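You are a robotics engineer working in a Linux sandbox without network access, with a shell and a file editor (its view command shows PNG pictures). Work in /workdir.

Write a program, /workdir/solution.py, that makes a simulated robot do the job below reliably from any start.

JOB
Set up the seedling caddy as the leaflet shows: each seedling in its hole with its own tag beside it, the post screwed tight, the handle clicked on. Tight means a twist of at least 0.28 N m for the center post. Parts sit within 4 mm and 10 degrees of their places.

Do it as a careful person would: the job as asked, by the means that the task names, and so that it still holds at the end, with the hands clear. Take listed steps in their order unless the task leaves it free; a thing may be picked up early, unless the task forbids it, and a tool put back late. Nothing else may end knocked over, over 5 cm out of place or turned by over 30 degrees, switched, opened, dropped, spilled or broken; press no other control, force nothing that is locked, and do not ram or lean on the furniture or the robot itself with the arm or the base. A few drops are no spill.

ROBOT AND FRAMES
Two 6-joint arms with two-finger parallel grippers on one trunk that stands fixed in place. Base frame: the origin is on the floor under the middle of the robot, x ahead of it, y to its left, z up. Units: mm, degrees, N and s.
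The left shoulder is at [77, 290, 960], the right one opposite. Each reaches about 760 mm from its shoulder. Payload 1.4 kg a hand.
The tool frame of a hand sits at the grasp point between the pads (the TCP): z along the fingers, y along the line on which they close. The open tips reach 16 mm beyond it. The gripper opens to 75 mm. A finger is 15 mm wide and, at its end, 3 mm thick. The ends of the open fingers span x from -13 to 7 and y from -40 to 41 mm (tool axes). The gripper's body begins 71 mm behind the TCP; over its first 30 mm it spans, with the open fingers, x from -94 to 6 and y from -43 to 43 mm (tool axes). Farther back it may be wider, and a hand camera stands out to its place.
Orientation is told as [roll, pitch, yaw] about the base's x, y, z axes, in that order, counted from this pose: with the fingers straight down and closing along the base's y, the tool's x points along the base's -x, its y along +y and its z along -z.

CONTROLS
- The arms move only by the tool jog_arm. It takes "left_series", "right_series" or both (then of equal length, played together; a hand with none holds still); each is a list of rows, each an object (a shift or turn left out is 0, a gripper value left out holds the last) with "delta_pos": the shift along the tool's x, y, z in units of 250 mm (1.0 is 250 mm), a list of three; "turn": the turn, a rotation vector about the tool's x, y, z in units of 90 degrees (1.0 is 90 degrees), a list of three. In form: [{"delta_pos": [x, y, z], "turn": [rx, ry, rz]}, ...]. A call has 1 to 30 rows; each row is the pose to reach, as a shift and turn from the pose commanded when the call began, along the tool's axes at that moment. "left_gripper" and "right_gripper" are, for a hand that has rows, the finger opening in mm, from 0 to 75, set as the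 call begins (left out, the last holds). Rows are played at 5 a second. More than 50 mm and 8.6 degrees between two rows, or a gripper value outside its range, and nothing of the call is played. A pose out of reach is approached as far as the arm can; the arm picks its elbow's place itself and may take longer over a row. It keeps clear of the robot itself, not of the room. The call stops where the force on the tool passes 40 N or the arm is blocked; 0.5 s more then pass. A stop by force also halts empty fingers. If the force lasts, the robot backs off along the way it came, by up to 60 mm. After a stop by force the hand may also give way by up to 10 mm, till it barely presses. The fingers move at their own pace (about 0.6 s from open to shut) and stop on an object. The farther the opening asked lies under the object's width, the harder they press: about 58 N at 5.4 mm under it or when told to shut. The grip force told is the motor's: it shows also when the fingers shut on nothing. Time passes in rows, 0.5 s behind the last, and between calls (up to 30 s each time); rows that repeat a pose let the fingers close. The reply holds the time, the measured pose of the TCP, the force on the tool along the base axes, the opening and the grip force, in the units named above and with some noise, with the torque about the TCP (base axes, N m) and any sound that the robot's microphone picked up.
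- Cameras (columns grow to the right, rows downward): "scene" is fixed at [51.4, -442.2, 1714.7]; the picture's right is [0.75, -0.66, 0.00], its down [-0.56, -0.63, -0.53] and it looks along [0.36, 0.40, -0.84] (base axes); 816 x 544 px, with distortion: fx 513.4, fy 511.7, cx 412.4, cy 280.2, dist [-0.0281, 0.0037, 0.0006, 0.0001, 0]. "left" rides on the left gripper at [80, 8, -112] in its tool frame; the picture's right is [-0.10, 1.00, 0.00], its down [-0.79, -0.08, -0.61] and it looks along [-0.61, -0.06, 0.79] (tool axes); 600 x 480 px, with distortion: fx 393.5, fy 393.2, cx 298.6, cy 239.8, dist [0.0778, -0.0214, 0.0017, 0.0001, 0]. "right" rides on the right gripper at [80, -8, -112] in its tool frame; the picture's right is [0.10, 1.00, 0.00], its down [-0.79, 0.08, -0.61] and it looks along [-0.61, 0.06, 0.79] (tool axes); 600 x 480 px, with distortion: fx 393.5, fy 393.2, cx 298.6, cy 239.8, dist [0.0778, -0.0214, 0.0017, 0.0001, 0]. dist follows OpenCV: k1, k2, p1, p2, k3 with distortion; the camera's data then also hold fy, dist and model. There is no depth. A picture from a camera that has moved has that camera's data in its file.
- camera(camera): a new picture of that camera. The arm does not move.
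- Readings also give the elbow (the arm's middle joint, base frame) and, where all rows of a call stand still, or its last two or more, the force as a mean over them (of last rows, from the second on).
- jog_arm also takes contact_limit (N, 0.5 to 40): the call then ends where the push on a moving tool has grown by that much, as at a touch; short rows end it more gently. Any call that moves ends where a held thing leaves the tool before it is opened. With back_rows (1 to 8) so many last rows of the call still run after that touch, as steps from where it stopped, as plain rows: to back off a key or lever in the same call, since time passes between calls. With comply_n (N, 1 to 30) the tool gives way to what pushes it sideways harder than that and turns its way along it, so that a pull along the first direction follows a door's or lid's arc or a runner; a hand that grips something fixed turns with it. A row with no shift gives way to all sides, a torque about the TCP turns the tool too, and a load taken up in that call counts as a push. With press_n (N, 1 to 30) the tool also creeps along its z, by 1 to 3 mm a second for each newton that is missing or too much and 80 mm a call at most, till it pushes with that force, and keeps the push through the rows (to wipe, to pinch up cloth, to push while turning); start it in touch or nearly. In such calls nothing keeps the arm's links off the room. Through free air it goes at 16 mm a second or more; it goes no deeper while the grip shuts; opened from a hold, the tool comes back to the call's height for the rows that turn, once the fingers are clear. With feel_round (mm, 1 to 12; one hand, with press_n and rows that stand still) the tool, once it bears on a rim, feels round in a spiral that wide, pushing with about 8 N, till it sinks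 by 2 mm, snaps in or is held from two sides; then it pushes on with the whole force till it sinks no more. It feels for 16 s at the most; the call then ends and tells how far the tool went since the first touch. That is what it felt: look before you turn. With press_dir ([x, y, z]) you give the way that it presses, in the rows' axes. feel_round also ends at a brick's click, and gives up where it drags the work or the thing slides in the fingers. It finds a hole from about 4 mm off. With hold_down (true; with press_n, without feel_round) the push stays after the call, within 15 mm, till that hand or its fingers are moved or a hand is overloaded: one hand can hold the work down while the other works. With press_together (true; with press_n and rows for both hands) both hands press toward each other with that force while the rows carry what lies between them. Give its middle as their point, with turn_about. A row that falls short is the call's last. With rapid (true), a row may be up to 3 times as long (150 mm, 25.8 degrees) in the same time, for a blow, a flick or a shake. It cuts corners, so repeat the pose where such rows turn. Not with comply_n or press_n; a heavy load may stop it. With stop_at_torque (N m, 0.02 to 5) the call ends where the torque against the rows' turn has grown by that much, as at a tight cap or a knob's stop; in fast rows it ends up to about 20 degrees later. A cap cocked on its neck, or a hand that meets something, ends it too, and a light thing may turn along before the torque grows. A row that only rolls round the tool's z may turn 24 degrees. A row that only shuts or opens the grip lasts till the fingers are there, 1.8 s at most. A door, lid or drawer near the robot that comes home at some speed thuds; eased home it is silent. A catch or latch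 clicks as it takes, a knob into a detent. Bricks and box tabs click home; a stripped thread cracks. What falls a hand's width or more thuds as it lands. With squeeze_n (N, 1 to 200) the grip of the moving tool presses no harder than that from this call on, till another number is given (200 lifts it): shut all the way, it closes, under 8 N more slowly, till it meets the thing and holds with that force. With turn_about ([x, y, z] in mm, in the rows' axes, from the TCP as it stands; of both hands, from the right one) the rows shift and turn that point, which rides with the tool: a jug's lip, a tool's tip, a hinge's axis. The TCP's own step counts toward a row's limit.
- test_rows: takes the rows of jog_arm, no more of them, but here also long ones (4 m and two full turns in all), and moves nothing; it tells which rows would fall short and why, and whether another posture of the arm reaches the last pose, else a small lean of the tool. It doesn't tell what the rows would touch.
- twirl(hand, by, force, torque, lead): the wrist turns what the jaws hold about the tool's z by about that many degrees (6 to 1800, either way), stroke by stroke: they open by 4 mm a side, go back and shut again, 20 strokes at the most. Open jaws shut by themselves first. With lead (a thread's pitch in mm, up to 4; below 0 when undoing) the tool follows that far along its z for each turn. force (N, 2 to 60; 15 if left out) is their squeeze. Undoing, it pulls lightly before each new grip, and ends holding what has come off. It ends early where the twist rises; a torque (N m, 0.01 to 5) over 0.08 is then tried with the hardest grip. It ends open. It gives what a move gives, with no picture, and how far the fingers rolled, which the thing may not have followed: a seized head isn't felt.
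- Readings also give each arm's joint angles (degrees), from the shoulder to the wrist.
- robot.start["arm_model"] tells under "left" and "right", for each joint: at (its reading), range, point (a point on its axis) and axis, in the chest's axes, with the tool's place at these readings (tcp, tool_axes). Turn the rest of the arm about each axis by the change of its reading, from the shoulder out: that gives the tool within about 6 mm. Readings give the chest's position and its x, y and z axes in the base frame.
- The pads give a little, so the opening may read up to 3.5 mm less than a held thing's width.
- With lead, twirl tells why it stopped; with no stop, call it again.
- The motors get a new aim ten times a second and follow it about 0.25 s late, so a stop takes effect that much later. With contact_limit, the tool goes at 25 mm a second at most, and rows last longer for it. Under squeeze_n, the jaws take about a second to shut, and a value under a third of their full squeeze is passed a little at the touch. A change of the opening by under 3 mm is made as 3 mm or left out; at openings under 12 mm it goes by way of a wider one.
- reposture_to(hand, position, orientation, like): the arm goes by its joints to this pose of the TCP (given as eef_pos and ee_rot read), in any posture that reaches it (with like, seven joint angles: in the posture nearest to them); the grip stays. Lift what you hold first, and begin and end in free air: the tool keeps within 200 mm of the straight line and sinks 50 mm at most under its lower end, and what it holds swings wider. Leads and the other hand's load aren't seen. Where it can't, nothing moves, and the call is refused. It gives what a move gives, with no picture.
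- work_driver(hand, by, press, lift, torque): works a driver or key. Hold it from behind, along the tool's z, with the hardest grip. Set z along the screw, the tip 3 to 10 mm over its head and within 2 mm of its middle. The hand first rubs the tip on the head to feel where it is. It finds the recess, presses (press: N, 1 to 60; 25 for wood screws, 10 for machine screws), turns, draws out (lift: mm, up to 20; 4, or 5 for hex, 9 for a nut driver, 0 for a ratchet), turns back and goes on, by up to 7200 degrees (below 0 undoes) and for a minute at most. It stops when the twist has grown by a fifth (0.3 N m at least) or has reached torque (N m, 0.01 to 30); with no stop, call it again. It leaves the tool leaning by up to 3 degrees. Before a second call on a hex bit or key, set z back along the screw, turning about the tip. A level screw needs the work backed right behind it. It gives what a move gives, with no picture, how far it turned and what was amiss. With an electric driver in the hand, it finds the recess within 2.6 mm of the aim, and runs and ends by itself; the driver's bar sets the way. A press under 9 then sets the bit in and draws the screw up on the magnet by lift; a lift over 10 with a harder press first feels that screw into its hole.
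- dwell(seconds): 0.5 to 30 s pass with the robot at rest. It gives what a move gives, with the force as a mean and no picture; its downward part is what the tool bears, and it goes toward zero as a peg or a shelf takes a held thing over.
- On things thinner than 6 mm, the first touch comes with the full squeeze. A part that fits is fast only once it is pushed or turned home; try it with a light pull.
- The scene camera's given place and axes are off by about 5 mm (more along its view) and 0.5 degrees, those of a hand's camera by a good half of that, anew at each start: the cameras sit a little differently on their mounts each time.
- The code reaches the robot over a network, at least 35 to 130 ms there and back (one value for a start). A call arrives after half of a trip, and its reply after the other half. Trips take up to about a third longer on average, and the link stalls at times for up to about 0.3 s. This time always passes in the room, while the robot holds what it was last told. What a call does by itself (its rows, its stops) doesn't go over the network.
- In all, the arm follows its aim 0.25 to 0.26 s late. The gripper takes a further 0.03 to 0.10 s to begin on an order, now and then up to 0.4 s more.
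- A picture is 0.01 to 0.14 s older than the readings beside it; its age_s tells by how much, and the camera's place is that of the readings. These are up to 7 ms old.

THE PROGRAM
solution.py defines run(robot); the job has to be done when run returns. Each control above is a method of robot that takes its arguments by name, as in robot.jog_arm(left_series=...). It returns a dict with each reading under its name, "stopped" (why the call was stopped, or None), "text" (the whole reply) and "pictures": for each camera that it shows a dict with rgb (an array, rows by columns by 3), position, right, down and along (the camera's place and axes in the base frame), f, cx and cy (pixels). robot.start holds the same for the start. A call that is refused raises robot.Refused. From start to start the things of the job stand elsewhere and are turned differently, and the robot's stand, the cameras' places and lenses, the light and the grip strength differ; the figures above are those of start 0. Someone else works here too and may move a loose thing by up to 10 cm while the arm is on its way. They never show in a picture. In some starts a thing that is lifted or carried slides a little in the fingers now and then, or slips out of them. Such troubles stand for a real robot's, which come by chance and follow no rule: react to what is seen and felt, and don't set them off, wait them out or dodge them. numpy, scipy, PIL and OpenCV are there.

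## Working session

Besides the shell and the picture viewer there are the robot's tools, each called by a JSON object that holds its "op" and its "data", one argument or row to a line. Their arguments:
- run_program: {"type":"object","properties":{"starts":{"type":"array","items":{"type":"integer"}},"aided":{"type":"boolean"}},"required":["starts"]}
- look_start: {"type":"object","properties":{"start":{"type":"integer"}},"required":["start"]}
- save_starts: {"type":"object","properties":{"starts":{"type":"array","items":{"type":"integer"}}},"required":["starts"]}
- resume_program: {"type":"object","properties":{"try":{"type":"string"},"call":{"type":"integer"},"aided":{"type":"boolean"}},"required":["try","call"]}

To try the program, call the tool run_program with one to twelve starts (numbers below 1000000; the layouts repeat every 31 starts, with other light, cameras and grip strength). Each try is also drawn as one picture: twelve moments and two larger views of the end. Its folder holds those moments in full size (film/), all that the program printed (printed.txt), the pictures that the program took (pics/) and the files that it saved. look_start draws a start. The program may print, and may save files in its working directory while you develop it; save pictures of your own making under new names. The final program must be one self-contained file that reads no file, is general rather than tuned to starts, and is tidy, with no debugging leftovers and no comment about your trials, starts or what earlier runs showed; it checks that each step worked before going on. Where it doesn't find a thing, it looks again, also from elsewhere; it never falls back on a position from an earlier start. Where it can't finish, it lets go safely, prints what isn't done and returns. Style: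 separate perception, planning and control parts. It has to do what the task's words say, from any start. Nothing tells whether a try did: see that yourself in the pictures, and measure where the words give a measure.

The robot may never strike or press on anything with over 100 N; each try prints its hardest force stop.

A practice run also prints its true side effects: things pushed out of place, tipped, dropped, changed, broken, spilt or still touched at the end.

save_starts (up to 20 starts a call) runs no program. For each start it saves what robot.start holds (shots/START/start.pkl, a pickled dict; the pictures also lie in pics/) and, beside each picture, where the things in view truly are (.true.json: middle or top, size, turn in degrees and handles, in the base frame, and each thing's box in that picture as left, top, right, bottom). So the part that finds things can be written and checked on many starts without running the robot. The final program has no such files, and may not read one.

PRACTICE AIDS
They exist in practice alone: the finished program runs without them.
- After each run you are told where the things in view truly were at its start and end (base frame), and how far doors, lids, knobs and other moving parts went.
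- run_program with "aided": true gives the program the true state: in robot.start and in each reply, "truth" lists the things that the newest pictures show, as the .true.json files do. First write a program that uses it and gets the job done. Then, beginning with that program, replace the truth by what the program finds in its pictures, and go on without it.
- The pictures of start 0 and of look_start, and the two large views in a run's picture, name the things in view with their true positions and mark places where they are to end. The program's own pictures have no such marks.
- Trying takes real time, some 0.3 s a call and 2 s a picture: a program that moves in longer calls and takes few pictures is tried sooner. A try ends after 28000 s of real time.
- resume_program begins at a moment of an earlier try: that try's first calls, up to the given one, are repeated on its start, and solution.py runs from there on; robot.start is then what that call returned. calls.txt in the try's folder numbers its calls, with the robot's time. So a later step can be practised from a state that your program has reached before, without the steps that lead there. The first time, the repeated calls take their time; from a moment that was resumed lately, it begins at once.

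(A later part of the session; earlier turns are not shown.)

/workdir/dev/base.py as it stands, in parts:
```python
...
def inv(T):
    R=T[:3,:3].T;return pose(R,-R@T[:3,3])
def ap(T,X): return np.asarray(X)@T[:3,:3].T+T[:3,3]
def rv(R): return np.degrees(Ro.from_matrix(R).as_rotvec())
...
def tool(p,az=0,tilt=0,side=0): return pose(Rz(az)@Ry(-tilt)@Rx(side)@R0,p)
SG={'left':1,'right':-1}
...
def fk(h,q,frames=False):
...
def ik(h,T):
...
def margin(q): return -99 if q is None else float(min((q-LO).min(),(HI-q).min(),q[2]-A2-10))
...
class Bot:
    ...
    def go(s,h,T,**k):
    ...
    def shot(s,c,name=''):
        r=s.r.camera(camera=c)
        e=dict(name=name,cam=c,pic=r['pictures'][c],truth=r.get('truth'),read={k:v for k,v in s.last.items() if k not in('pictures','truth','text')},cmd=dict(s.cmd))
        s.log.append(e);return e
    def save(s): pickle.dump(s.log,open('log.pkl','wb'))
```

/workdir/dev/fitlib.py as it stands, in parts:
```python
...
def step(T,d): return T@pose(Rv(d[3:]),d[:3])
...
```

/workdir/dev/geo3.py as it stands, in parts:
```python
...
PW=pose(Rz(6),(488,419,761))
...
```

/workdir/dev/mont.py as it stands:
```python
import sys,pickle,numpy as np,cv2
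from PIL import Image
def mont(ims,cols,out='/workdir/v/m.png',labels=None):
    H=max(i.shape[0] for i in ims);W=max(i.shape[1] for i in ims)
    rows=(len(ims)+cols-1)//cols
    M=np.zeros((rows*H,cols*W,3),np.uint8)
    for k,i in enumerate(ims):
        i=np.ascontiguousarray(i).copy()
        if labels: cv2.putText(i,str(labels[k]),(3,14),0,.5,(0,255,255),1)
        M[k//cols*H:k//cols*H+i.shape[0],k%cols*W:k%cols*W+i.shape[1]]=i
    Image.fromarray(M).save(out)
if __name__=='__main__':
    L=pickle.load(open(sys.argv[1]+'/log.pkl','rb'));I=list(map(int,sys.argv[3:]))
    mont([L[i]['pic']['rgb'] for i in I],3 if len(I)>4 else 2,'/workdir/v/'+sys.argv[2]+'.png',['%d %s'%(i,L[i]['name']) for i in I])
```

View /workdir/v/a.png

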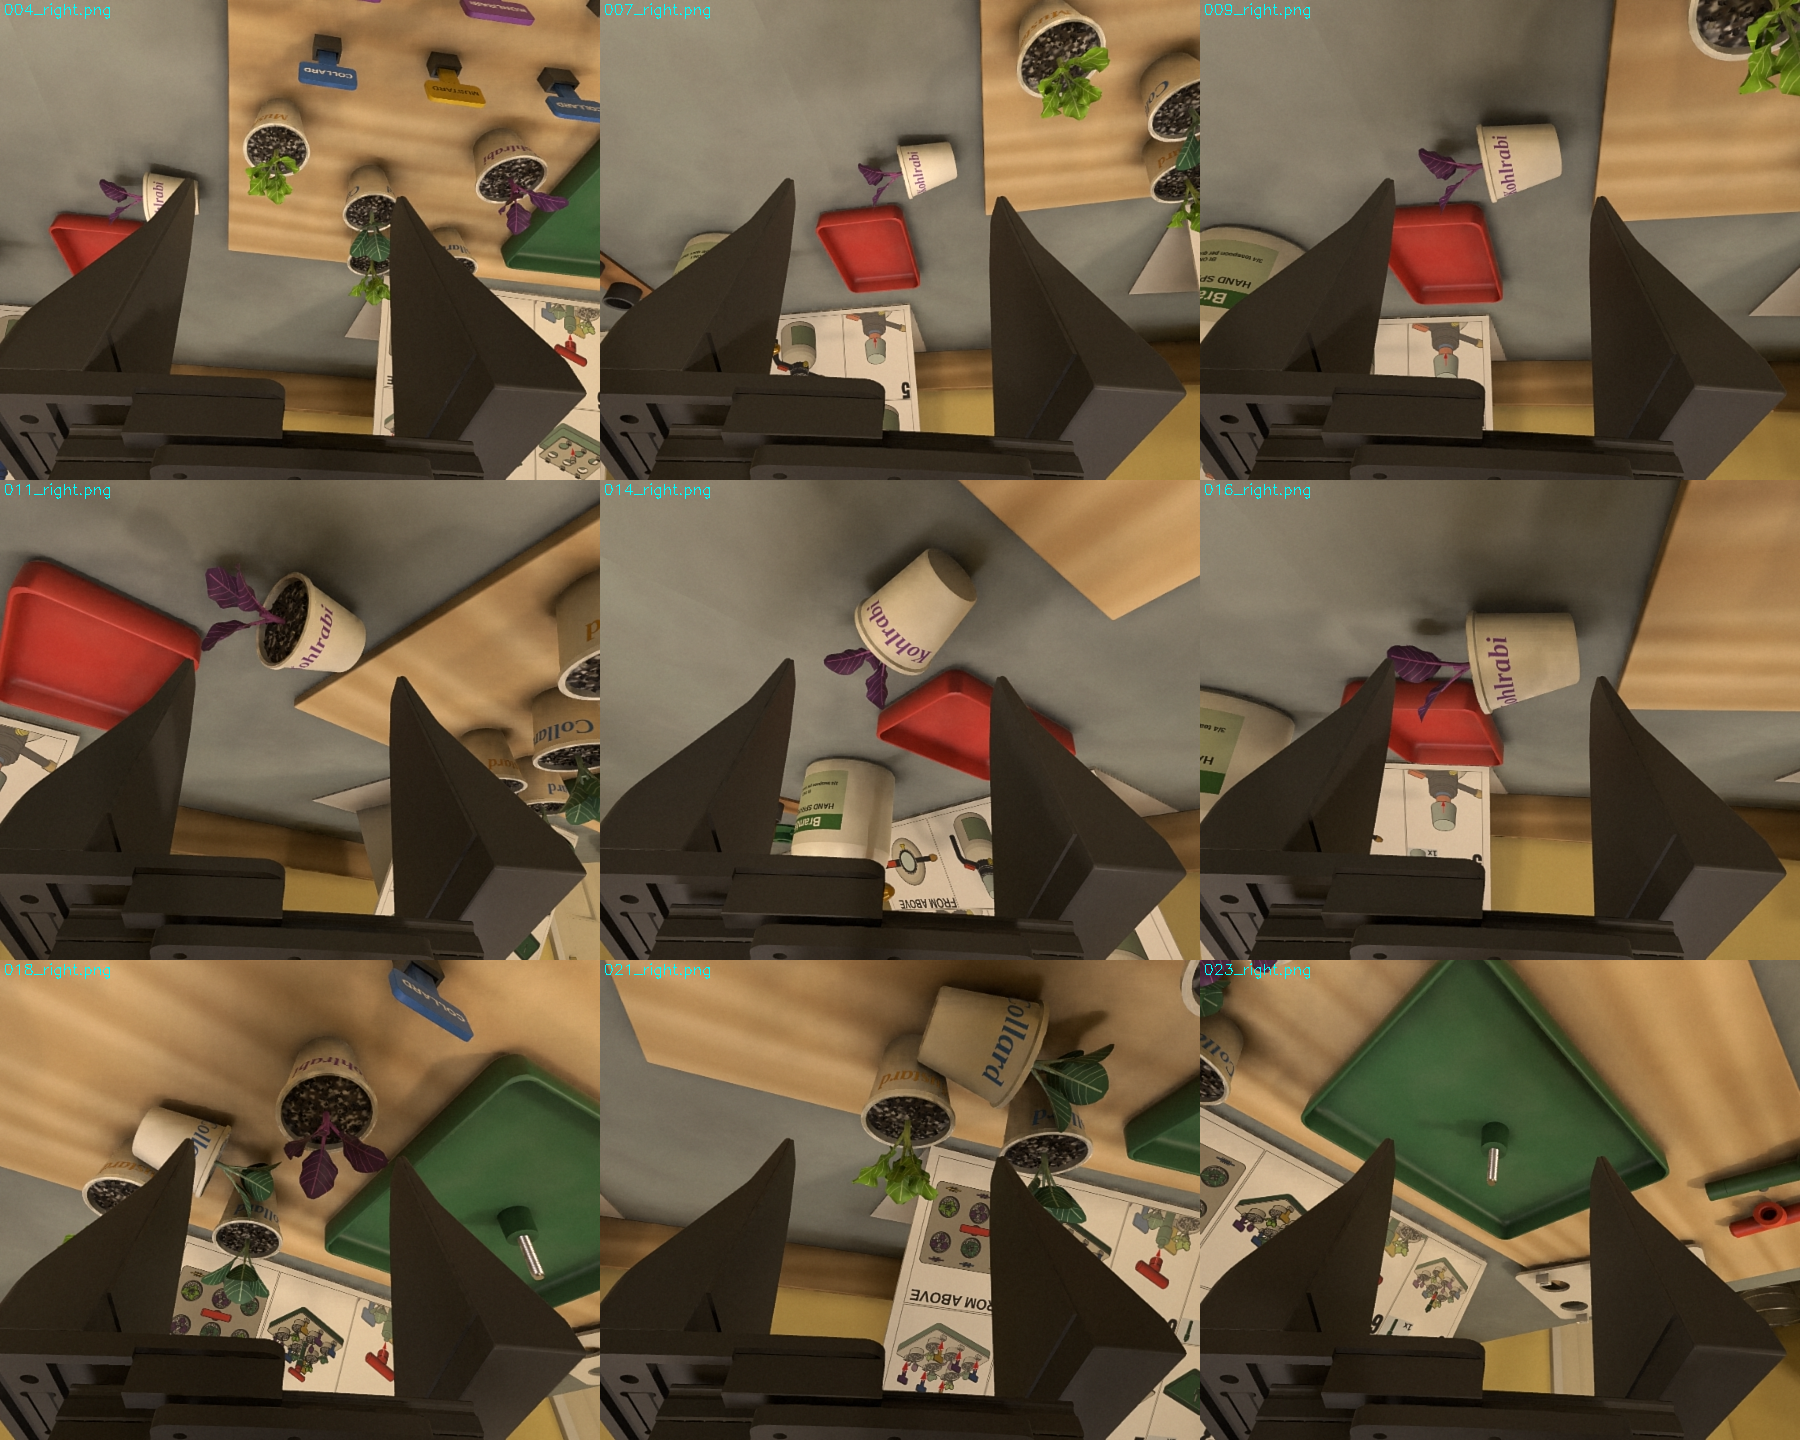

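```bash
cd /workdir/dev
cat > geo8.py <<'E'
exec(open('geo3.py').read().split('def run')[0])
def run(f,n):
    def res(x,pr=True):
        o=[]
        for c in C:
            q=c['q']+x[:6]+f(c,x[18:])
            Tt=fk('left',q);Tm=step(PW,x[12:18])@c['T']@inv(step(c['M'],x[6:12]))
            D=inv(Tt)@Tm;o.append(np.r_[Tm[:3,3]-Tt[:3,3],rv(D[:3,:3])*4])
        if not pr: return np.array(o)
        return np.r_[np.concatenate(o),x[:6]/10,x[6:9]/8,x[9:12]/1,x[12:15]/2,x[15:17]*10,x[17],x[18:]/3]
    s=least_squares(res,np.zeros(18+n));r=res(s.x,False);r[:,3:]/=4
    print('rms',r.std(0),'max',abs(r).max(0));print(s.x.reshape(-1,6)[[0,1,2]+list(range(3,3+n//6))].round(3).tolist())
run(lambda c,x:x*c['trk'],6)
run(lambda c,x:x*np.tanh(c['trk']/.15),6)
run(lambda c,x:x*np.tanh(c['trk']/.4),6)
run(lambda c,x:x[:6]*c['trk']+x[6:]*c['g'],12)
run(lambda c,x:x[:6]*np.tanh(c['trk']/.15)+x[6:]*c['g'],12)
K=np.radians([80,80,80,13,13,13])
for t0 in(.1,.3,1): run(lambda c,x:x[:6]*np.tanh((c['trk']*K+c['g'])/t0)+x[6:]*(c['g']+c['trk']*K),12)
print(np.array([c['g'] for c in C]).std(0),np.array([c['g'] for c in C]).mean(0),len(C))
E
python3 geo8.py; sed -n 1,60p geo1.py | head -70
```

```text
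rms [0.32 0.32 0.37 0.07 0.07 0.09] max [0.92 0.68 0.9  0.3  0.2  0.25]
[[0.718, -0.376, 1.358, -1.666, 2.004, 2.158], [0.368, 0.968, 3.248, 0.114, -0.128, -0.13], [1.262, 0.266, -2.678, 0.153, 0.039, -0.096], [0.646, 0.037, 0.012, 0.036, 0.097, 0.166]]
rms [0.31 0.27 0.35 0.07 0.08 0.09] max [0.99 0.63 0.87 0.32 0.23 0.23]
[[0.716, -0.333, 1.292, -1.632, 1.997, 2.134], [0.375, 1.111, 3.182, 0.11, -0.119, -0.135], [1.426, 0.299, -2.498, 0.146, 0.043, -0.106], [0.176, 0.033, 0.001, 0.015, 0.051, 0.071]]
rms [0.31 0.29 0.36 0.07 0.07 0.09] max [0.94 0.56 0.87 0.31 0.22 0.25]
[[0.716, -0.356, 1.332, -1.656, 2.0, 2.146], [0.368, 1.017, 3.212, 0.115, -0.124, -0.131], [1.326, 0.28, -2.621, 0.15, 0.041, -0.102], [0.305, 0.034, 0.008, 0.026, 0.061, 0.096]]
rms [0.29 0.32 0.3  0.06 0.05 0.09] max [0.74 0.65 0.58 0.23 0.12 0.23]
[[0.73, -1.335, 1.597, -1.172, 2.035, 2.18], [0.371, 0.738, 3.462, 0.103, -0.129, -0.133], [1.047, 0.222, -0.009, 0.16, 0.069, -0.08], [0.639, 0.054, 0.014, 0.03, 0.127, 0.164], [0.0, 0.073, -0.11, 0.477, -0.082, 0.0]]
rms [0.28 0.27 0.3  0.07 0.06 0.08] max [0.8  0.63 0.6  0.26 0.16 0.21]
[[0.728, -1.234, 1.318, -1.165, 2.028, 2.154], [0.385, 0.878, 3.408, 0.101, -0.119, -0.138], [1.238, 0.26, -0.028, 0.153, 0.071, -0.092], [0.172, 0.048, 0.005, 0.017, 0.063, 0.07], [0.0, 0.069, -0.065, 0.438, -0.073, 0.0]]
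rms [0.27 0.27 0.32 0.05 0.04 0.08] max [0.85 0.8  0.69 0.17 0.11 0.19]
[[0.738, -0.843, 0.855, -1.314, 2.037, 2.167], [0.383, 0.931, 3.39, 0.107, -0.139, -0.155], [1.368, 0.28, -0.818, 0.159, 0.067, -0.089], [0.102, -0.076, 0.077, 0.093, 0.137, 0.038], [0.136, 0.043, 0.027, 0.167, -0.294, 0.418]]
rms [0.26 0.26 0.32 0.06 0.04 0.08] max [0.75 0.63 0.7  0.16 0.12 0.19]
[[0.736, -0.803, 0.881, -1.318, 2.032, 2.157], [0.373, 0.918, 3.411, 0.105, -0.138, -0.158], [1.401, 0.289, -0.927, 0.16, 0.067, -0.094], [0.255, -0.072, 0.079, 0.155, 0.427, 0.191], [-0.143, 0.04, 0.021, 0.079, -0.858, 0.096]]
rms [0.26 0.27 0.33 0.07 0.05 0.08] max [0.7  0.66 0.74 0.17 0.13 0.21]
[[0.733, -0.803, 0.958, -1.359, 2.029, 2.163], [0.369, 0.82, 3.471, 0.108, -0.141, -0.154], [1.298, 0.269, -1.174, 0.159, 0.064, -0.09], [1.581, -0.073, 0.06, 0.779, 0.569, 0.338], [-1.077, 0.038, 0.021, -0.354, -0.427, 0.35]]
[0.   1.8  0.12 0.32 0.15 0.  ] [0.   8.69 5.11 0.4  0.07 0.  ] 36
from fitlib import *
L=pickle.load(open('../runs/005_start4/log.pkl','rb'))
Lm=np.zeros((480,600),np.uint8)
cv2.fillPoly(Lm,[np.array([[0,388],[184,192],[198,192],[207,225],[203,440],[302,436],[302,382],[426,375],[398,215],[398,175],[413,172],[460,245],[570,315],[600,360],[600,480],[0,480]])],1)
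G=dict(hx=80,hy=43,hr=22,cr=12,th=4,hubr=12,hubh=19,bore=4.5,sx=80,sy=83,sa=10,sb=5,sh=12,ia=7,ib=2.2)
def plate(g,c):
    E=[];
    def add(e,pol,tag,vis=None):
        E.append(np.c_[e,np.full(len(e),pol),np.ones(len(e)) if vis is None else vis,np.full(len(e),tag)])
    def facing(e): return ((c-e[:,:3])*e[:,3:]).sum(1)/np.linalg.norm(c-e[:,:3],axis=1)
    add(rrect((0,0,0),122,98,g['cr'],40,32,4),1,0)
    e=rrect((0,0,-g['th']),122,98,g['cr'],40,32,4);add(e,1,1,facing(e)>.3)
    for i in(-1,0,1):
        for j in(-1,1):
            add(circle((i*g['hx'],j*g['hy'],0),g['hr'],36,-1),1,2)
            e=circle((i*g['hx'],j*g['hy'],-g['th']),g['hr'],36,-1);add(e,1,3,facing(e)>.4)
            e=rrect((i*g['sx'],j*g['sy'],g['sh']),g['sa'],g['sb'],0,6,3,0);add(e,1,4,facing(e)>.1)
            add(rrect((i*g['sx'],j*g['sy'],g['sh']),g['ia'],g['ib'],0,6,2,0,-1),1,5)
    add(circle((0,0,g['hubh']),g['bore'],16,-1),1,6)
    e=circle((0,0,g['hubh']),g['hubr'],30);add(e,1,7,facing(e)>.1)
    return np.vstack(E)
def meas(p,T,E,R,mask):
    # T: camera in object
    X=E[:,:3];tn=np.cross([0,0,1],E[:,3:6]);u=proj(p,X,T);t=proj(p,X+tn*.1,T)-u;n=np.c_[t[:,1],-t[:,0]];n/=np.linalg.norm(n,axis=1)[:,None]
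    o=proj(p,X+E[:,3:6]*.1,T)-u;n*=np.sign((n*o).sum(1))[:,None]
    ok=(E[:,7]>0)&(u[:,0]>4)&(u[:,0]<595)&(u[:,1]>4)&(u[:,1]<475)&(ap(inv(T),X)[:,2]>20)
    ui=np.clip(u,0,[599,479]).astype(int);ok&=mask[ui[:,1],ui[:,0]]==0
    img=cv2.GaussianBlur(p['rgb'].astype(np.float32),(0,0),.7)
    off,st=search(img,u,n,R,E[:,6]);ok&=st>3
    return ok,u+off[:,None]*n,n
PW=pose(Rz(6),(488,419,760))
init={5:{(-80,-43):(213,102),(-80,43):(333,76),(0,-43):(243,196),(0,43):(346,178),(80,-43):(267,266),(80,43):(356,252)},
6:{(-80,-43):(322,57),(-80,43):(412,141),(0,-43):(246,150),(0,43):(334,213),(80,-43):(188,220),(80,43):(274,269)},
7:{(-80,-43):(157,40),(-80,43):(378,3),(0,-43):(219,210),(0,43):(385,182),(80,-43):(256,311),(80,43):(392,293)},
8:{(-80,-43):(233,139),(-80,43):(395,148),(0,-43):(229,200),(0,43):(348,202),(80,-43):(226,236),(80,43):(322,237)},
9:{(-80,-43):(149,186),(-80,43):(198,56),(0,-43):(262,236),(0,43):(328,131),(80,-43):(355,277),(80,43):(432,188)},
10:{(-80,-43):(255,238),(-80,43):(408,256),(0,-43):(243,333),(0,43):(370,343),(80,-43):(234,399)}}
Ts={}
for i,d in init.items():
    p=L[i]['pic'];ok,r,t=cv2.solvePnP(np.array([k+(0,) for k in d],float),rays(p,list(d.values()))[:,:2].copy(),np.eye(3),None,flags=cv2.SOLVEPNP_IPPE)
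    Ts[i]=inv(pose(cv2.Rodrigues(r)[0],t[:,0]))
K=list(G)
for it,R in enumerate([8,6,6,5,4,3,3,2,2]):
    M={i:meas(L[i]['pic'],Ts[i],plate(G,Ts[i][:3,3]),R,Lm) for i in Ts}
    def res(x):
        g=dict(zip(K,x[:len(K)]));o=[(x[:len(K)]-np.array([G[k] for k in K]))*(100 if it<2 else .3)]
        for k,i in enumerate(Ts):
            T=step(Ts[i],x[len(K)+6*k:][:6]);ok,v,n=M[i];o.append(((proj(L[i]['pic'],plate(g,T[:3,3])[ok,:3],T)-v[ok])*n[ok]).sum(1))
        return np.concatenate(o)
    s=least_squares(res,np.r_[[G[k] for k in K],np.zeros(6*len(Ts))],loss='cauchy',f_scale=max(.4,R/5),max_nfev=8)
    G=dict(zip(K,s.x[:len(K)]))
    for k,i in enumerate(Ts): Ts[i]=step(Ts[i],s.x[len(K)+6*k:][:6])
print({k:round(float(v),2) for k,v in G.items()},np.median(abs(s.fun)))
ims=[]
for i in Ts:
    p=L[i]['pic'];W=PW@Ts[i];Tr=read_pose(L[i]['read'],'left');Tt=W@inv(camT(p))@Tr
    print(i,read_q(L[i]['read'],'left'),'tcp err',Tt[:3,3]-Tr[:3,3],rv(W[:3,:3]@camT(p)[:3,:3].T),'dq',ik('left',Tt)-ik('left',Tr))
    im=cv2.resize(p['rgb'],None,fx=2,fy=2,interpolation=cv2.INTER_CUBIC)
    for u in proj(p,plate(G,Ts[i][:3,3])[M[i][0],:3],Ts[i]): cv2.circle(im,tuple(np.round(u*2+.5).astype(int)),1,(255,0,0),-1)
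    ims.append(im[:720])
```

```bash
cd /workdir && python3 - <<'E'
import sys;sys.path.insert(0,'dev')
from base import *
from mont import mont
ims=[];lab=[]
for s in range(40):
    d=pickle.load(open(f'shots/{s}/start.pkl','rb'))
    ims.append(np.vstack([cv2.resize(d['pictures'][h]['rgb'][:360],(200,120),interpolation=cv2.INTER_AREA) for h in SG]));lab.append(s)
mont(ims,8,'v/a.png',lab)
p=d['pictures']['left'];print({k:v for k,v in p.items() if k!='rgb'})
print(sorted({(round(pickle.load(open(f'shots/{s}/start.pkl','rb'))['pictures'][h]['f'])) for s in range(40) for h in SG}))
E
```

```text
{'position': array([ 227.7,  139.3, 1078.5]), 'right': array([ 0.1 ,  0.99, -0.02]), 'down': array([ 0.78, -0.07,  0.62]), 'along': array([ 0.61, -0.07, -0.79]), 'f': 393.5, 'cx': 298.6, 'cy': 239.8, 'fy': 393.2, 'dist': array([ 0.08, -0.02,  0.  ,  0.  ,  0.  ]), 'model': 'radial', 'age_s': 0.043}
[394]
```

View /workdir/v/a.png

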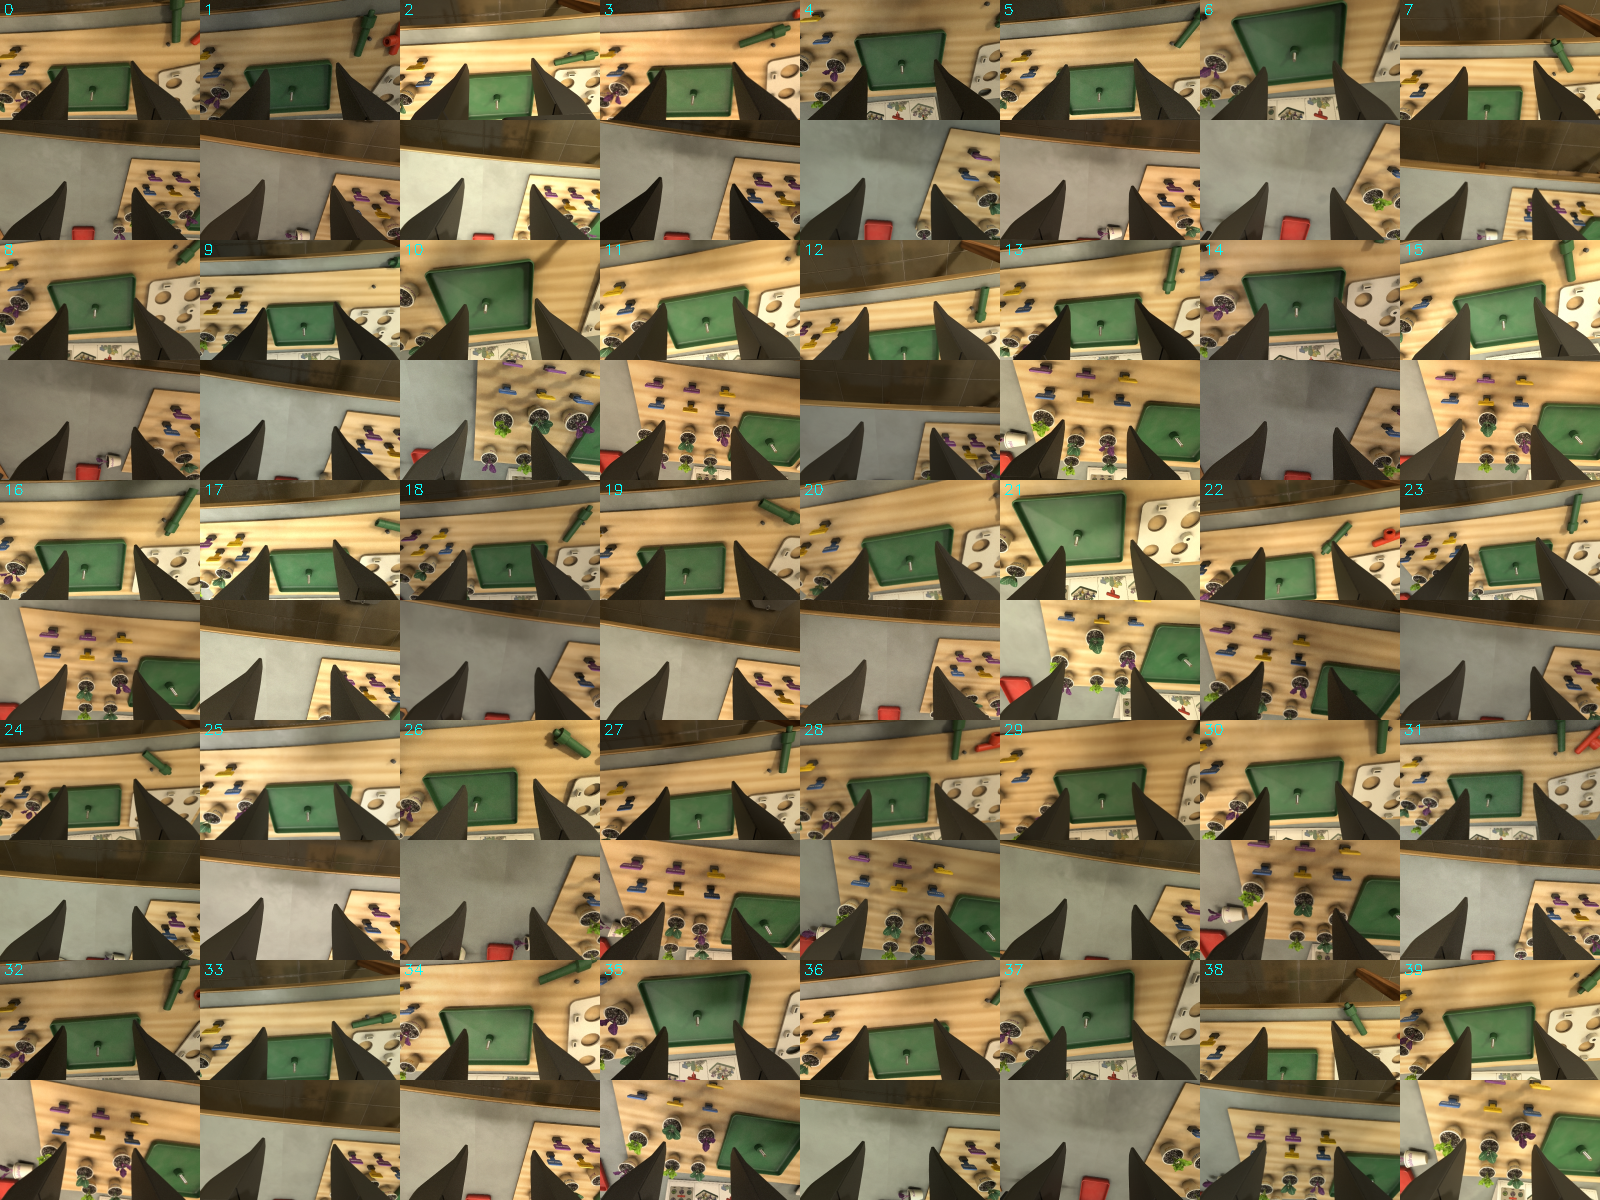

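```bash
cd /workdir && python3 - <<'E'
import json,pickle,numpy as np
TR={}
for ls,p in {(0,1,9,19,20):(514,80),(2,24):(564,80),(3,13,28):(464,30),(4,10):(414,80),(5,23,25):(514,130),(6,):(414,180),(7,):(564,-20),(8,11,30):(464,80),(12,):(564,30),(14,26):(464,180),(15,):(464,130),(16,):(464,-20),(17,27):(514,30),(18,29):(514,180),(21,):(414,30),(22,):(514,-20)}.items():
    for l in ls:TR[l]=p
LAY={}
for s in range(40):
    T=LAY.setdefault(s%31,{})
    for c in ['scene','left','right']:
        for t in json.load(open(f'shots/{s}/pics/000_{c}.true.json'))['things']:
            if not any(k[0]==t['name'] and np.linalg.norm(np.array(k[1])-t['centre'])<5 for k in T): T[(t['name'],tuple(t['centre']))]=t
LAY={l:dict(tray=TR[l],things=list(T.values())) for l,T in LAY.items()}
pickle.dump(LAY,open('dev/layouts.pkl','wb'))
print({l:len([t for t in v['things'] if 'board' not in t['name'] and 'tray' not in t['name']]) for l,v in LAY.items()})
key={}
for s in (2,21,14,30,24,10,25,13,29,3):
    d=pickle.load(open(f'shots/{s}/start.pkl','rb'));L=LAY[s]
    g=lambda n,df:next((t['centre'] for t in L['things'] if n(t)),df)
    key[tuple(np.round(d['pictures']['scene']['position']).astype(int).tolist())]=dict(tray=L['tray'],plate=g(lambda t:'plate' in t['name'],None),post=g(lambda t:'post' in t['name'],[280,260,760]),handle=g(lambda t:'handle' in t['name'],None),ly=g(lambda t:'seed' in t['name'] and t['tilt']>50,None))
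open('dev/ex5.py','w').write('KEY=%r\n'%key+'''
def look(h,P,d,az,t,side=0):
    P=np.array(P,float);az=az+np.degrees(np.arctan2(P[1]-300*SG[h],P[0]-60))
    for t in range(t,60,5):
        T=tool((0,0,0),az,t,side);v=T[:3,:3]@np.array([-np.sin(np.radians(24)),0,np.cos(np.radians(24))])
        T[:3,3]=P-d*v-T[:3,:3]@np.array([80,0,-112.])
        if margin(ik(h,T))>3 and T[2,3]>(885 if h=='right' else 840) and min(ap(T,(80,0,-112))[0],T[0,3])>170: return T
def run(robot):
    b=Bot(robot);K=KEY[min(KEY,key=lambda k:np.linalg.norm(np.array(k)-robot.start['pictures']['scene']['position']))];t=np.array(K['tray']+(760,))
    for h in SG: b.log.append(dict(name='start',cam=h,pic=robot.start['pictures'][h],truth=robot.start.get('truth'),read={k:v for k,v in b.last.items() if k not in('pictures','truth','text')},cmd=dict(b.cmd)))
    def see(h,name,*a):
        T=look(h,*a)
        if T is None: print('no',name,a);return
        b.go(h,T);b.shot(h,name)
    h='left'
    see(h,'tray',(480,80,750),430,0,10);see(h,'tray',t,340,35,0);see(h,'tray',t,340,-30,15)
    see(h,'survey',t+(-60,290,0),430,0,5)
    see(h,'plate',K['plate'],300,0,5);see(h,'plate',K['plate'],260,40,20)
    for n in('post','handle'): see(h,n,K[n],240,-30,-5);see(h,n,K[n],260,45,0)
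    b.go(h,tool((258,473,1000),40,10))
    h='right'
    see(h,'tray',t,400,0,10);see(h,'tray',t,340,-35,20)
    see(h,'survey',t+(-100,-275,20),400,0,0);see(h,'survey',t+(50,-275,20),400,0,10);see(h,'survey',t+(50,-440,0),400,0,10)
    see(h,'cup',t+(-10,-190,30),260,0,10);see(h,'cup',t+(85,-275,30),270,0,25);see(h,'tag',t+(-105,-275,30),250,-20,5)
    if K['ly']: see(h,'lying',K['ly'],280,0,10);see(h,'lying',K['ly'],280,40,15)
    b.go(h,tool((258,-473,1000),-40,10))
    b.save()
    if K['tray']==(414,80):
      h='left';b.go(h,tool((300,300,900),0,0))
      for y in (450,376,300,220,100):
        for az,t in ((0,0),(90,0),(-90,0),(0,25)):
            o=[]
            for x in (150,180,210,240,270):
                T=tool((x,y,765),az,t);Dl=inv(b.cmd[h])@T
                if margin(ik(h,T))<0:o.append('ik');continue
                r=robot.test_rows(left_series=[{'delta_pos':(Dl[:3,3]/250).tolist(),'turn':(rv(Dl[:3,:3])/90).tolist()}]);o.append(str(r.get('left hand would fall short'))[:170])
            print(y,az,t,o)
''')
E
cat dev/base.py dev/ex5.py > solution.py
```

```text
{0: 15, 1: 15, 2: 15, 3: 15, 4: 15, 5: 15, 6: 15, 7: 15, 8: 15, 9: 15, 10: 15, 11: 15, 12: 14, 13: 15, 14: 15, 15: 15, 16: 15, 17: 14, 18: 14, 19: 15, 20: 15, 21: 14, 22: 15, 23: 15, 24: 15, 25: 14, 26: 15, 27: 15, 28: 15, 29: 15, 30: 15}
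```

{"op": "run_program", "data": {
  "starts": [2,21,14,30,24,10],
  "aided": true
}}

```text
start 2: the program ran to its end; ended at 46 s after 38 calls; force stops 0; side effects: none; picture: runs/009_start2/film.png
truly, at the start (base frame, mm): cup plate middle [564.0, 384.0, 764.0], turned -90.0 degrees; collard seedling middle [649.0, -111.0, 794.0], turned -100.0 degrees; collard tag middle [459.0, -280.0, 778.0], turned -90.0 degrees; kohlrabi seedling middle [569.0, -93.0, 794.0], turned 113.0 degrees; kohlrabi tag middle [409.0, -280.0, 778.0], turned -90.0 degrees; mustard seedling middle [673.0, -206.0, 795.0], turned -93.0 degrees; mustard tag middle [409.0, -110.0, 778.0], turned -90.0 degrees; mustard seedling middle [568.0, -295.0, 795.0], turned -122.0 degrees; mustard tag middle [459.0, -195.0, 778.0], turned -90.0 degrees; collard seedling middle [510.0, -188.0, 794.0], turned 27.0 degrees; collard tag middle [459.0, -110.0, 778.0], turned -90.0 degrees; kohlrabi seedling middle [672.0, -314.0, 794.0], turned -126.0 degrees; kohlrabi tag middle [409.0, -195.0, 778.0], turned -90.0 degrees; center post middle [430.0, 304.0, 762.0], turned -77.0 degrees; carry handle middle [349.0, 442.0, 751.0], turned 91.0 degrees; caddy board middle [544.0, 80.0, 754.0], turned -90.0 degrees
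truly, at the end (base frame, mm): cup plate middle [564.0, 384.0, 764.0], turned -90.0 degrees; collard seedling middle [649.0, -111.0, 794.0], turned -100.0 degrees; collard tag middle [459.0, -280.0, 778.0], turned -90.0 degrees; kohlrabi seedling middle [569.0, -93.0, 794.0], turned 113.0 degrees; kohlrabi tag middle [409.0, -280.0, 778.0], turned -90.0 degrees; mustard seedling middle [673.0, -206.0, 795.0], turned -93.0 degrees; mustard tag middle [409.0, -110.0, 778.0], turned -90.0 degrees; mustard seedling middle [568.0, -295.0, 795.0], turned -122.0 degrees; mustard tag middle [459.0, -195.0, 778.0], turned -90.0 degrees; collard seedling middle [510.0, -188.0, 794.0], turned 27.0 degrees; collard tag middle [459.0, -110.0, 778.0], turned -90.0 degrees; kohlrabi seedling middle [672.0, -314.0, 794.0], turned -126.0 degrees; kohlrabi tag middle [409.0, -195.0, 778.0], turned -90.0 degrees; center post middle [430.0, 304.0, 762.0], turned -77.0 degrees; carry handle middle [349.0, 442.0, 751.0], turned 91.0 degrees

start 21: the program ran to its end; ended at 35 s after 32 calls; force stops 0; side effects: none; picture: runs/009_start21/film.png
truly, at the start (base frame, mm): cup plate middle [444.0, 315.0, 764.0], turned -90.0 degrees; collard seedling middle [499.0, -161.0, 794.0], turned -100.0 degrees; collard tag middle [309.0, -330.0, 778.0], turned -90.0 degrees; kohlrabi seedling middle [404.0, -160.0, 794.0], turned -100.0 degrees; kohlrabi tag middle [259.0, -330.0, 778.0], turned -90.0 degrees; mustard seedling middle [499.0, -245.0, 795.0], turned -88.0 degrees; mustard tag middle [259.0, -160.0, 778.0], turned -90.0 degrees; mustard seedling middle [433.0, -360.0, 795.0], turned -170.0 degrees; mustard tag middle [309.0, -245.0, 778.0],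 turned -90.0 degrees; collard seedling middle [353.0, -259.0, 794.0], turned 5.0 degrees; collard tag middle [309.0, -160.0, 778.0], turned -90.0 degrees; kohlrabi seedling middle [515.0, -348.0, 794.0], turned 29.0 degrees; kohlrabi tag middle [259.0, -245.0, 778.0], turned -90.0 degrees; carry handle middle [230.0, 340.0, 761.0], turned 95.0 degrees; green drip tray middle [414.0, 30.0, 780.0], turned -90.0 degrees; caddy board middle [394.0, 30.0, 754.0], turned -90.0 degrees
truly, at the end (base frame, mm): cup plate middle [444.0, 315.0, 764.0], turned -90.0 degrees; collard seedling middle [499.0, -161.0, 794.0], turned -100.0 degrees; collard tag middle [309.0, -330.0, 778.0], turned -90.0 degrees; kohlrabi seedling middle [404.0, -160.0, 794.0], turned -100.0 degrees; kohlrabi tag middle [259.0, -330.0, 778.0], turned -90.0 degrees; mustard seedling middle [499.0, -245.0, 795.0], turned -88.0 degrees; mustard tag middle [259.0, -160.0, 778.0], turned -90.0 degrees; mustard seedling middle [433.0, -360.0, 795.0], turned -170.0 degrees; mustard tag middle [309.0, -245.0, 778.0], turned -90.0 degrees; collard seedling middle [353.0, -259.0, 794.0], turned 5.0 degrees; collard tag middle [309.0, -160.0, 778.0], turned -90.0 degrees; kohlrabi seedling middle [515.0, -348.0, 794.0], turned 29.0 degrees; kohlrabi tag middle [259.0, -245.0, 778.0], turned -90.0 degrees; center post middle [227.0, 258.0, 760.0], turned -113.0 degrees; carry handle middle [230.0, 340.0, 761.0], turned 95.0 degrees; dosing cup middle [604.0, -730.0, 925.0], turned -90.0 degrees
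no survey (array([354, 320, 760]), 430, 0, 5)
no handle ([230.0, 340.0, 761.0], 240, -30, -5)
no survey (array([ 314, -245,  780]), 400, 0, 0)

start 14: the program ran to its end; ended at 48 s after 38 calls; force stops 0; side effects: none; picture: runs/009_start14/film.png
truly, at the start (base frame, mm): cup plate middle [496.0, 446.0, 764.0], turned 94.0 degrees; collard seedling middle [549.0, -11.0, 794.0], turned -100.0 degrees; collard tag middle [359.0, -180.0, 778.0], turned -90.0 degrees; kohlrabi seedling middle [423.0, 8.0, 794.0], turned 77.0 degrees; kohlrabi tag middle [309.0, -180.0, 778.0], turned -90.0 degrees; mustard seedling middle [549.0, -95.0, 795.0], turned -88.0 degrees; mustard tag middle [309.0, -10.0, 778.0], turned -90.0 degrees; mustard seedling middle [453.0, -164.0, 795.0], turned 93.0 degrees; mustard tag middle [359.0, -95.0, 778.0], turned -90.0 degrees; collard seedling middle [454.0, -96.0, 794.0], turned -88.0 degrees; collard tag middle [359.0, -10.0, 778.0], turned -90.0 degrees; kohlrabi seedling middle [574.0, -169.0, 794.0], turned -143.0 degrees; kohlrabi tag middle [309.0, -95.0, 778.0], turned -90.0 degrees; center post middle [273.0, 370.0, 760.0], turned 167.0 degrees; carry handle middle [255.0, 510.0, 755.0], turned 64.0 degrees; caddy board middle [444.0, 180.0, 754.0], turned -90.0 degrees
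truly, at the end (base frame, mm): cup plate middle [496.0, 446.0, 764.0], turned 94.0 degrees; collard seedling middle [549.0, -11.0, 794.0], turned -100.0 degrees; collard tag middle [359.0, -180.0, 778.0], turned -90.0 degrees; kohlrabi seedling middle [423.0, 8.0, 794.0], turned 77.0 degrees; kohlrabi tag middle [309.0, -180.0, 778.0], turned -90.0 degrees; mustard seedling middle [549.0, -95.0, 795.0], turned -88.0 degrees; mustard seedling middle [453.0, -164.0, 795.0], turned 93.0 degrees; mustard tag middle [359.0, -95.0, 778.0], turned -90.0 degrees; collard seedling middle [454.0, -96.0, 794.0], turned -88.0 degrees; kohlrabi seedling middle [574.0, -169.0, 794.0], turned -143.0 degrees; center post middle [273.0, 370.0, 760.0], turned 167.0 degrees; carry handle middle [255.0, 510.0, 755.0], turned 64.0 degrees; dosing cup middle [654.0, -580.0, 925.0], turned -90.0 degrees; lock ring middle [654.0, -580.0, 899.0], turned -90.0 degrees; caddy board middle [444.0, 180.0, 754.0], turned -90.0 degrees; green drip tray middle [464.0, 180.0, 780.0], turned -90.0 degrees

start 30: the program ran to its end; ended at 47 s after 42 calls; force stops 0; side effects: none; picture: runs/009_start30/film.png
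truly, at the start (base frame, mm): cup plate middle [494.0, 365.0, 764.0], turned -90.0 degrees; collard seedling middle [549.0, -111.0, 794.0], turned -100.0 degrees; collard tag middle [359.0, -280.0, 778.0], turned -90.0 degrees; kohlrabi seedling middle [471.0, -89.0, 794.0], turned 145.0 degrees; kohlrabi tag middle [309.0, -280.0, 778.0], turned -90.0 degrees; mustard seedling middle [549.0, -195.0, 795.0], turned -88.0 degrees; mustard tag middle [309.0, -110.0, 778.0], turned -90.0 degrees; mustard seedling middle [407.0, -306.0, 795.0], turned 83.0 degrees; mustard tag middle [359.0, -195.0, 778.0], turned -90.0 degrees; collard seedling middle [422.0, -187.0, 794.0], turned -77.0 degrees; collard tag middle [359.0, -110.0, 778.0], turned -90.0 degrees; kohlrabi seedling middle [505.0, -403.0, 763.0], turned -17.0 degrees; kohlrabi tag middle [309.0, -195.0, 778.0], turned -90.0 degrees; center post middle [315.0, 273.0, 762.0], turned 14.0 degrees; carry handle middle [270.0, 366.0, 761.0], turned 83.0 degrees; caddy board middle [444.0, 80.0, 754.0], turned -90.0 degrees
truly, at the end (base frame, mm): cup plate middle [494.0, 365.0, 764.0], turned -90.0 degrees; collard seedling middle [549.0, -111.0, 794.0], turned -100.0 degrees; kohlrabi seedling middle [471.0, -89.0, 794.0], turned 145.0 degrees; kohlrabi tag middle [309.0, -280.0, 778.0], turned -90.0 degrees; mustard seedling middle [549.0, -195.0, 795.0], turned -88.0 degrees; mustard seedling middle [407.0, -306.0, 795.0], turned 83.0 degrees; collard seedling middle [466.0, -261.0, 794.0], turned -83.0 degrees; collard tag middle [359.0, -110.0, 778.0], turned -90.0 degrees; kohlrabi seedling middle [505.0, -403.0, 763.0], turned -17.0 degrees; center post middle [315.0, 273.0, 762.0], turned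 14.0 degrees; carry handle middle [270.0, 366.0, 761.0], turned 83.0 degrees; dosing cup middle [654.0, -680.0, 925.0], turned -90.0 degrees

start 24: the program ran to its end; ended at 48 s after 40 calls; force stops 0; side effects: none; picture: runs/009_start24/film.png
truly, at the start (base frame, mm): cup plate middle [594.0, 365.0, 764.0], turned -90.0 degrees; collard seedling middle [649.0, -111.0, 794.0], turned -100.0 degrees; collard tag middle [459.0, -280.0, 778.0], turned -90.0 degrees; kohlrabi seedling middle [504.0, -92.0, 794.0], turned 77.0 degrees; kohlrabi tag middle [409.0, -280.0, 778.0], turned -90.0 degrees; mustard seedling middle [667.0, -222.0, 795.0], turned -101.0 degrees; mustard tag middle [409.0, -110.0, 778.0], turned -90.0 degrees; mustard seedling middle [522.0, -318.0, 795.0], turned 36.0 degrees; mustard tag middle [459.0, -195.0, 778.0], turned -90.0 degrees; collard seedling middle [531.0, -205.0, 794.0], turned 145.0 degrees; collard tag middle [459.0, -110.0, 778.0], turned -90.0 degrees; kohlrabi seedling middle [662.0, -419.0, 764.0], turned 179.0 degrees; kohlrabi tag middle [409.0, -195.0, 778.0], turned -90.0 degrees; center post middle [398.0, 301.0, 762.0], turned -128.0 degrees; carry handle middle [367.0, 446.0, 760.0], turned 52.0 degrees; caddy board middle [544.0, 80.0, 754.0], turned -90.0 degrees
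truly, at the end (base frame, mm): cup plate middle [594.0, 365.0, 764.0], turned -90.0 degrees; kohlrabi seedling middle [504.0, -92.0, 794.0], turned 77.0 degrees; kohlrabi tag middle [409.0, -280.0, 778.0], turned -90.0 degrees; mustard seedling middle [667.0, -222.0, 795.0], turned -101.0 degrees; mustard tag middle [409.0, -110.0, 778.0], turned -90.0 degrees; mustard seedling middle [522.0, -318.0, 795.0], turned 36.0 degrees; mustard tag middle [459.0, -195.0, 778.0], turned -90.0 degrees; collard seedling middle [531.0, -205.0, 794.0], turned 145.0 degrees; collard tag middle [459.0, -110.0, 778.0], turned -90.0 degrees; kohlrabi seedling middle [662.0, -419.0, 764.0], turned 179.0 degrees; kohlrabi tag middle [409.0, -195.0, 778.0], turned -90.0 degrees; center post middle [398.0, 301.0, 762.0], turned -128.0 degrees; carry handle middle [367.0, 446.0, 760.0], turned 52.0 degrees
no lying ([662.0, -419.0, 764.0], 280, 40, 15)

start 10: the program ran to its end; ended at 45 s after 119 calls; force stops 0; side effects: none; picture: runs/009_start10/film.png
truly, at the start (base frame, mm): cup plate middle [456.0, 464.0, 761.0], turned -180.0 degrees; collard seedling middle [499.0, -111.0, 794.0], turned -100.0 degrees; collard tag middle [309.0, -280.0, 778.0], turned -90.0 degrees; kohlrabi seedling middle [359.0, -100.0, 794.0], turned -167.0 degrees; kohlrabi tag middle [259.0, -280.0, 778.0], turned -90.0 degrees; mustard seedling middle [499.0, -195.0, 795.0], turned -88.0 degrees; mustard tag middle [259.0, -110.0, 778.0], turned -90.0 degrees; mustard seedling middle [381.0, -278.0, 795.0], turned -158.0 degrees; mustard tag middle [309.0, -195.0, 778.0], turned -90.0 degrees; collard seedling middle [360.0, -195.0, 794.0], turned -82.0 degrees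; collard tag middle [309.0, -110.0, 778.0], turned -90.0 degrees; kohlrabi seedling middle [509.0, -299.0, 794.0], turned 32.0 degrees; kohlrabi tag middle [259.0, -195.0, 778.0], turned -90.0 degrees; center post middle [269.0, 290.0, 803.0], turned -90.0 degrees; carry handle middle [240.0, 376.0, 761.0], turned -62.0 degrees; green drip tray middle [414.0, 80.0, 780.0], turned -90.0 degrees
truly, at the end (base frame, mm): cup plate middle [456.0, 464.0, 761.0], turned -180.0 degrees; collard seedling middle [499.0, -111.0, 794.0], turned -100.0 degrees; collard tag middle [309.0, -280.0, 778.0], turned -90.0 degrees; kohlrabi seedling middle [359.0, -100.0, 794.0], turned -167.0 degrees; kohlrabi tag middle [259.0, -280.0, 778.0], turned -90.0 degrees; mustard seedling middle [499.0, -195.0, 795.0], turned -88.0 degrees; mustard tag middle [259.0, -110.0, 778.0], turned -90.0 degrees; mustard seedling middle [381.0, -278.0, 795.0], turned -158.0 degrees; mustard tag middle [309.0, -195.0, 778.0], turned -90.0 degrees; collard seedling middle [360.0, -195.0, 794.0], turned -82.0 degrees; collard tag middle [309.0, -110.0, 778.0], turned -90.0 degrees; kohlrabi seedling middle [509.0, -299.0, 794.0], turned 32.0 degrees; kohlrabi tag middle [259.0, -195.0, 778.0], turned -90.0 degrees; center post middle [269.0, 290.0, 803.0], turned -90.0 degrees; carry handle middle [240.0, 376.0, 761.0], turned -62.0 degrees; caddy board middle [394.0, 80.0, 754.0], turned -90.0 degrees
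s; no clear posture reaches the last pose from here)", "row 1 (row 1: the arm would meet the robot's body; short by 34.0 mm and 17.0 degrees; no clear posture reaches the last pose from here; it does with the tool turned by [0", 'None', 'None']
220 0 25 ['ik', "row 1 (row 1: the arm would meet the robot's body; short by 108.0 mm and 13.0 degrees; no clear posture reaches the last pose from here; it does with the tool turned by [", "row 1 (row 1: the arm would meet the robot's body; short by 50.0 mm and 7.0 degrees; no clear posture reaches the last pose from here; it does with the tool turned by [0.", "row 1 (row 1: the arm would meet the robot's body; short by 33.0 mm and 5.0 degrees; no clear posture reaches the last pose from here; it does with the tool turned by [0.", "row 1 (row 1: the arm would meet the robot's body; short by 32.0 mm and 5.0 degrees; no clear posture reaches the last pose from here; it does with the tool turned by [-1"]
100 0 0 ["row 1 (row 1: the arm would meet the robot's body; short by 40.0 mm and 0.0 degrees; no clear posture reaches the last pose from here)", 'None', 'None', 'None', 'None']
100 90 0 ['ik', 'ik', 'ik', 'ik', 'ik']
100 -90 0 ["row 1 (row 1: the arm would meet the robot's body; short by 117.0 mm and 37.0 degrees; no clear posture reaches the last pose from here)", "row 1 (row 1: the arm would meet the robot's body; short by 88.0 mm and 30.0 degrees; no clear posture reaches the last pose from here)", "row 1 (row 1: the arm would meet the robot's body; short by 48.0 mm and 17.0 degrees; no clear posture reaches the last pose from here; it does with the tool turned by [0", 'None', 'None']
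100 0 25 ["row 1 (row 1: the arm would meet the robot's body; short by 78.0 mm and 7.0 degrees; no clear posture reaches the last pose from here)", "row 1 (row 1: the arm would meet the robot's body; short by 54.0 mm and 5.0 degrees; no clear posture reaches the last pose from here; it does with the tool turned by [0.", "row 1 (row 1: the arm would meet the robot's body; short by 51.0 mm and 5.0 degrees; no clear posture reaches the last pose from here; it does with the tool turned by [0.", "row 1 (row 1: the arm would meet the robot's body; short by 49.0 mm and 5.0 degrees; no clear posture reaches the last pose from here; it does with the tool turned by [0.", "row 1 (row 1: the arm would meet the robot's body; short by 48.0 mm and 5.0 degrees; no clear posture reaches the last pose from here; it does with the tool turned by [-1"]
```

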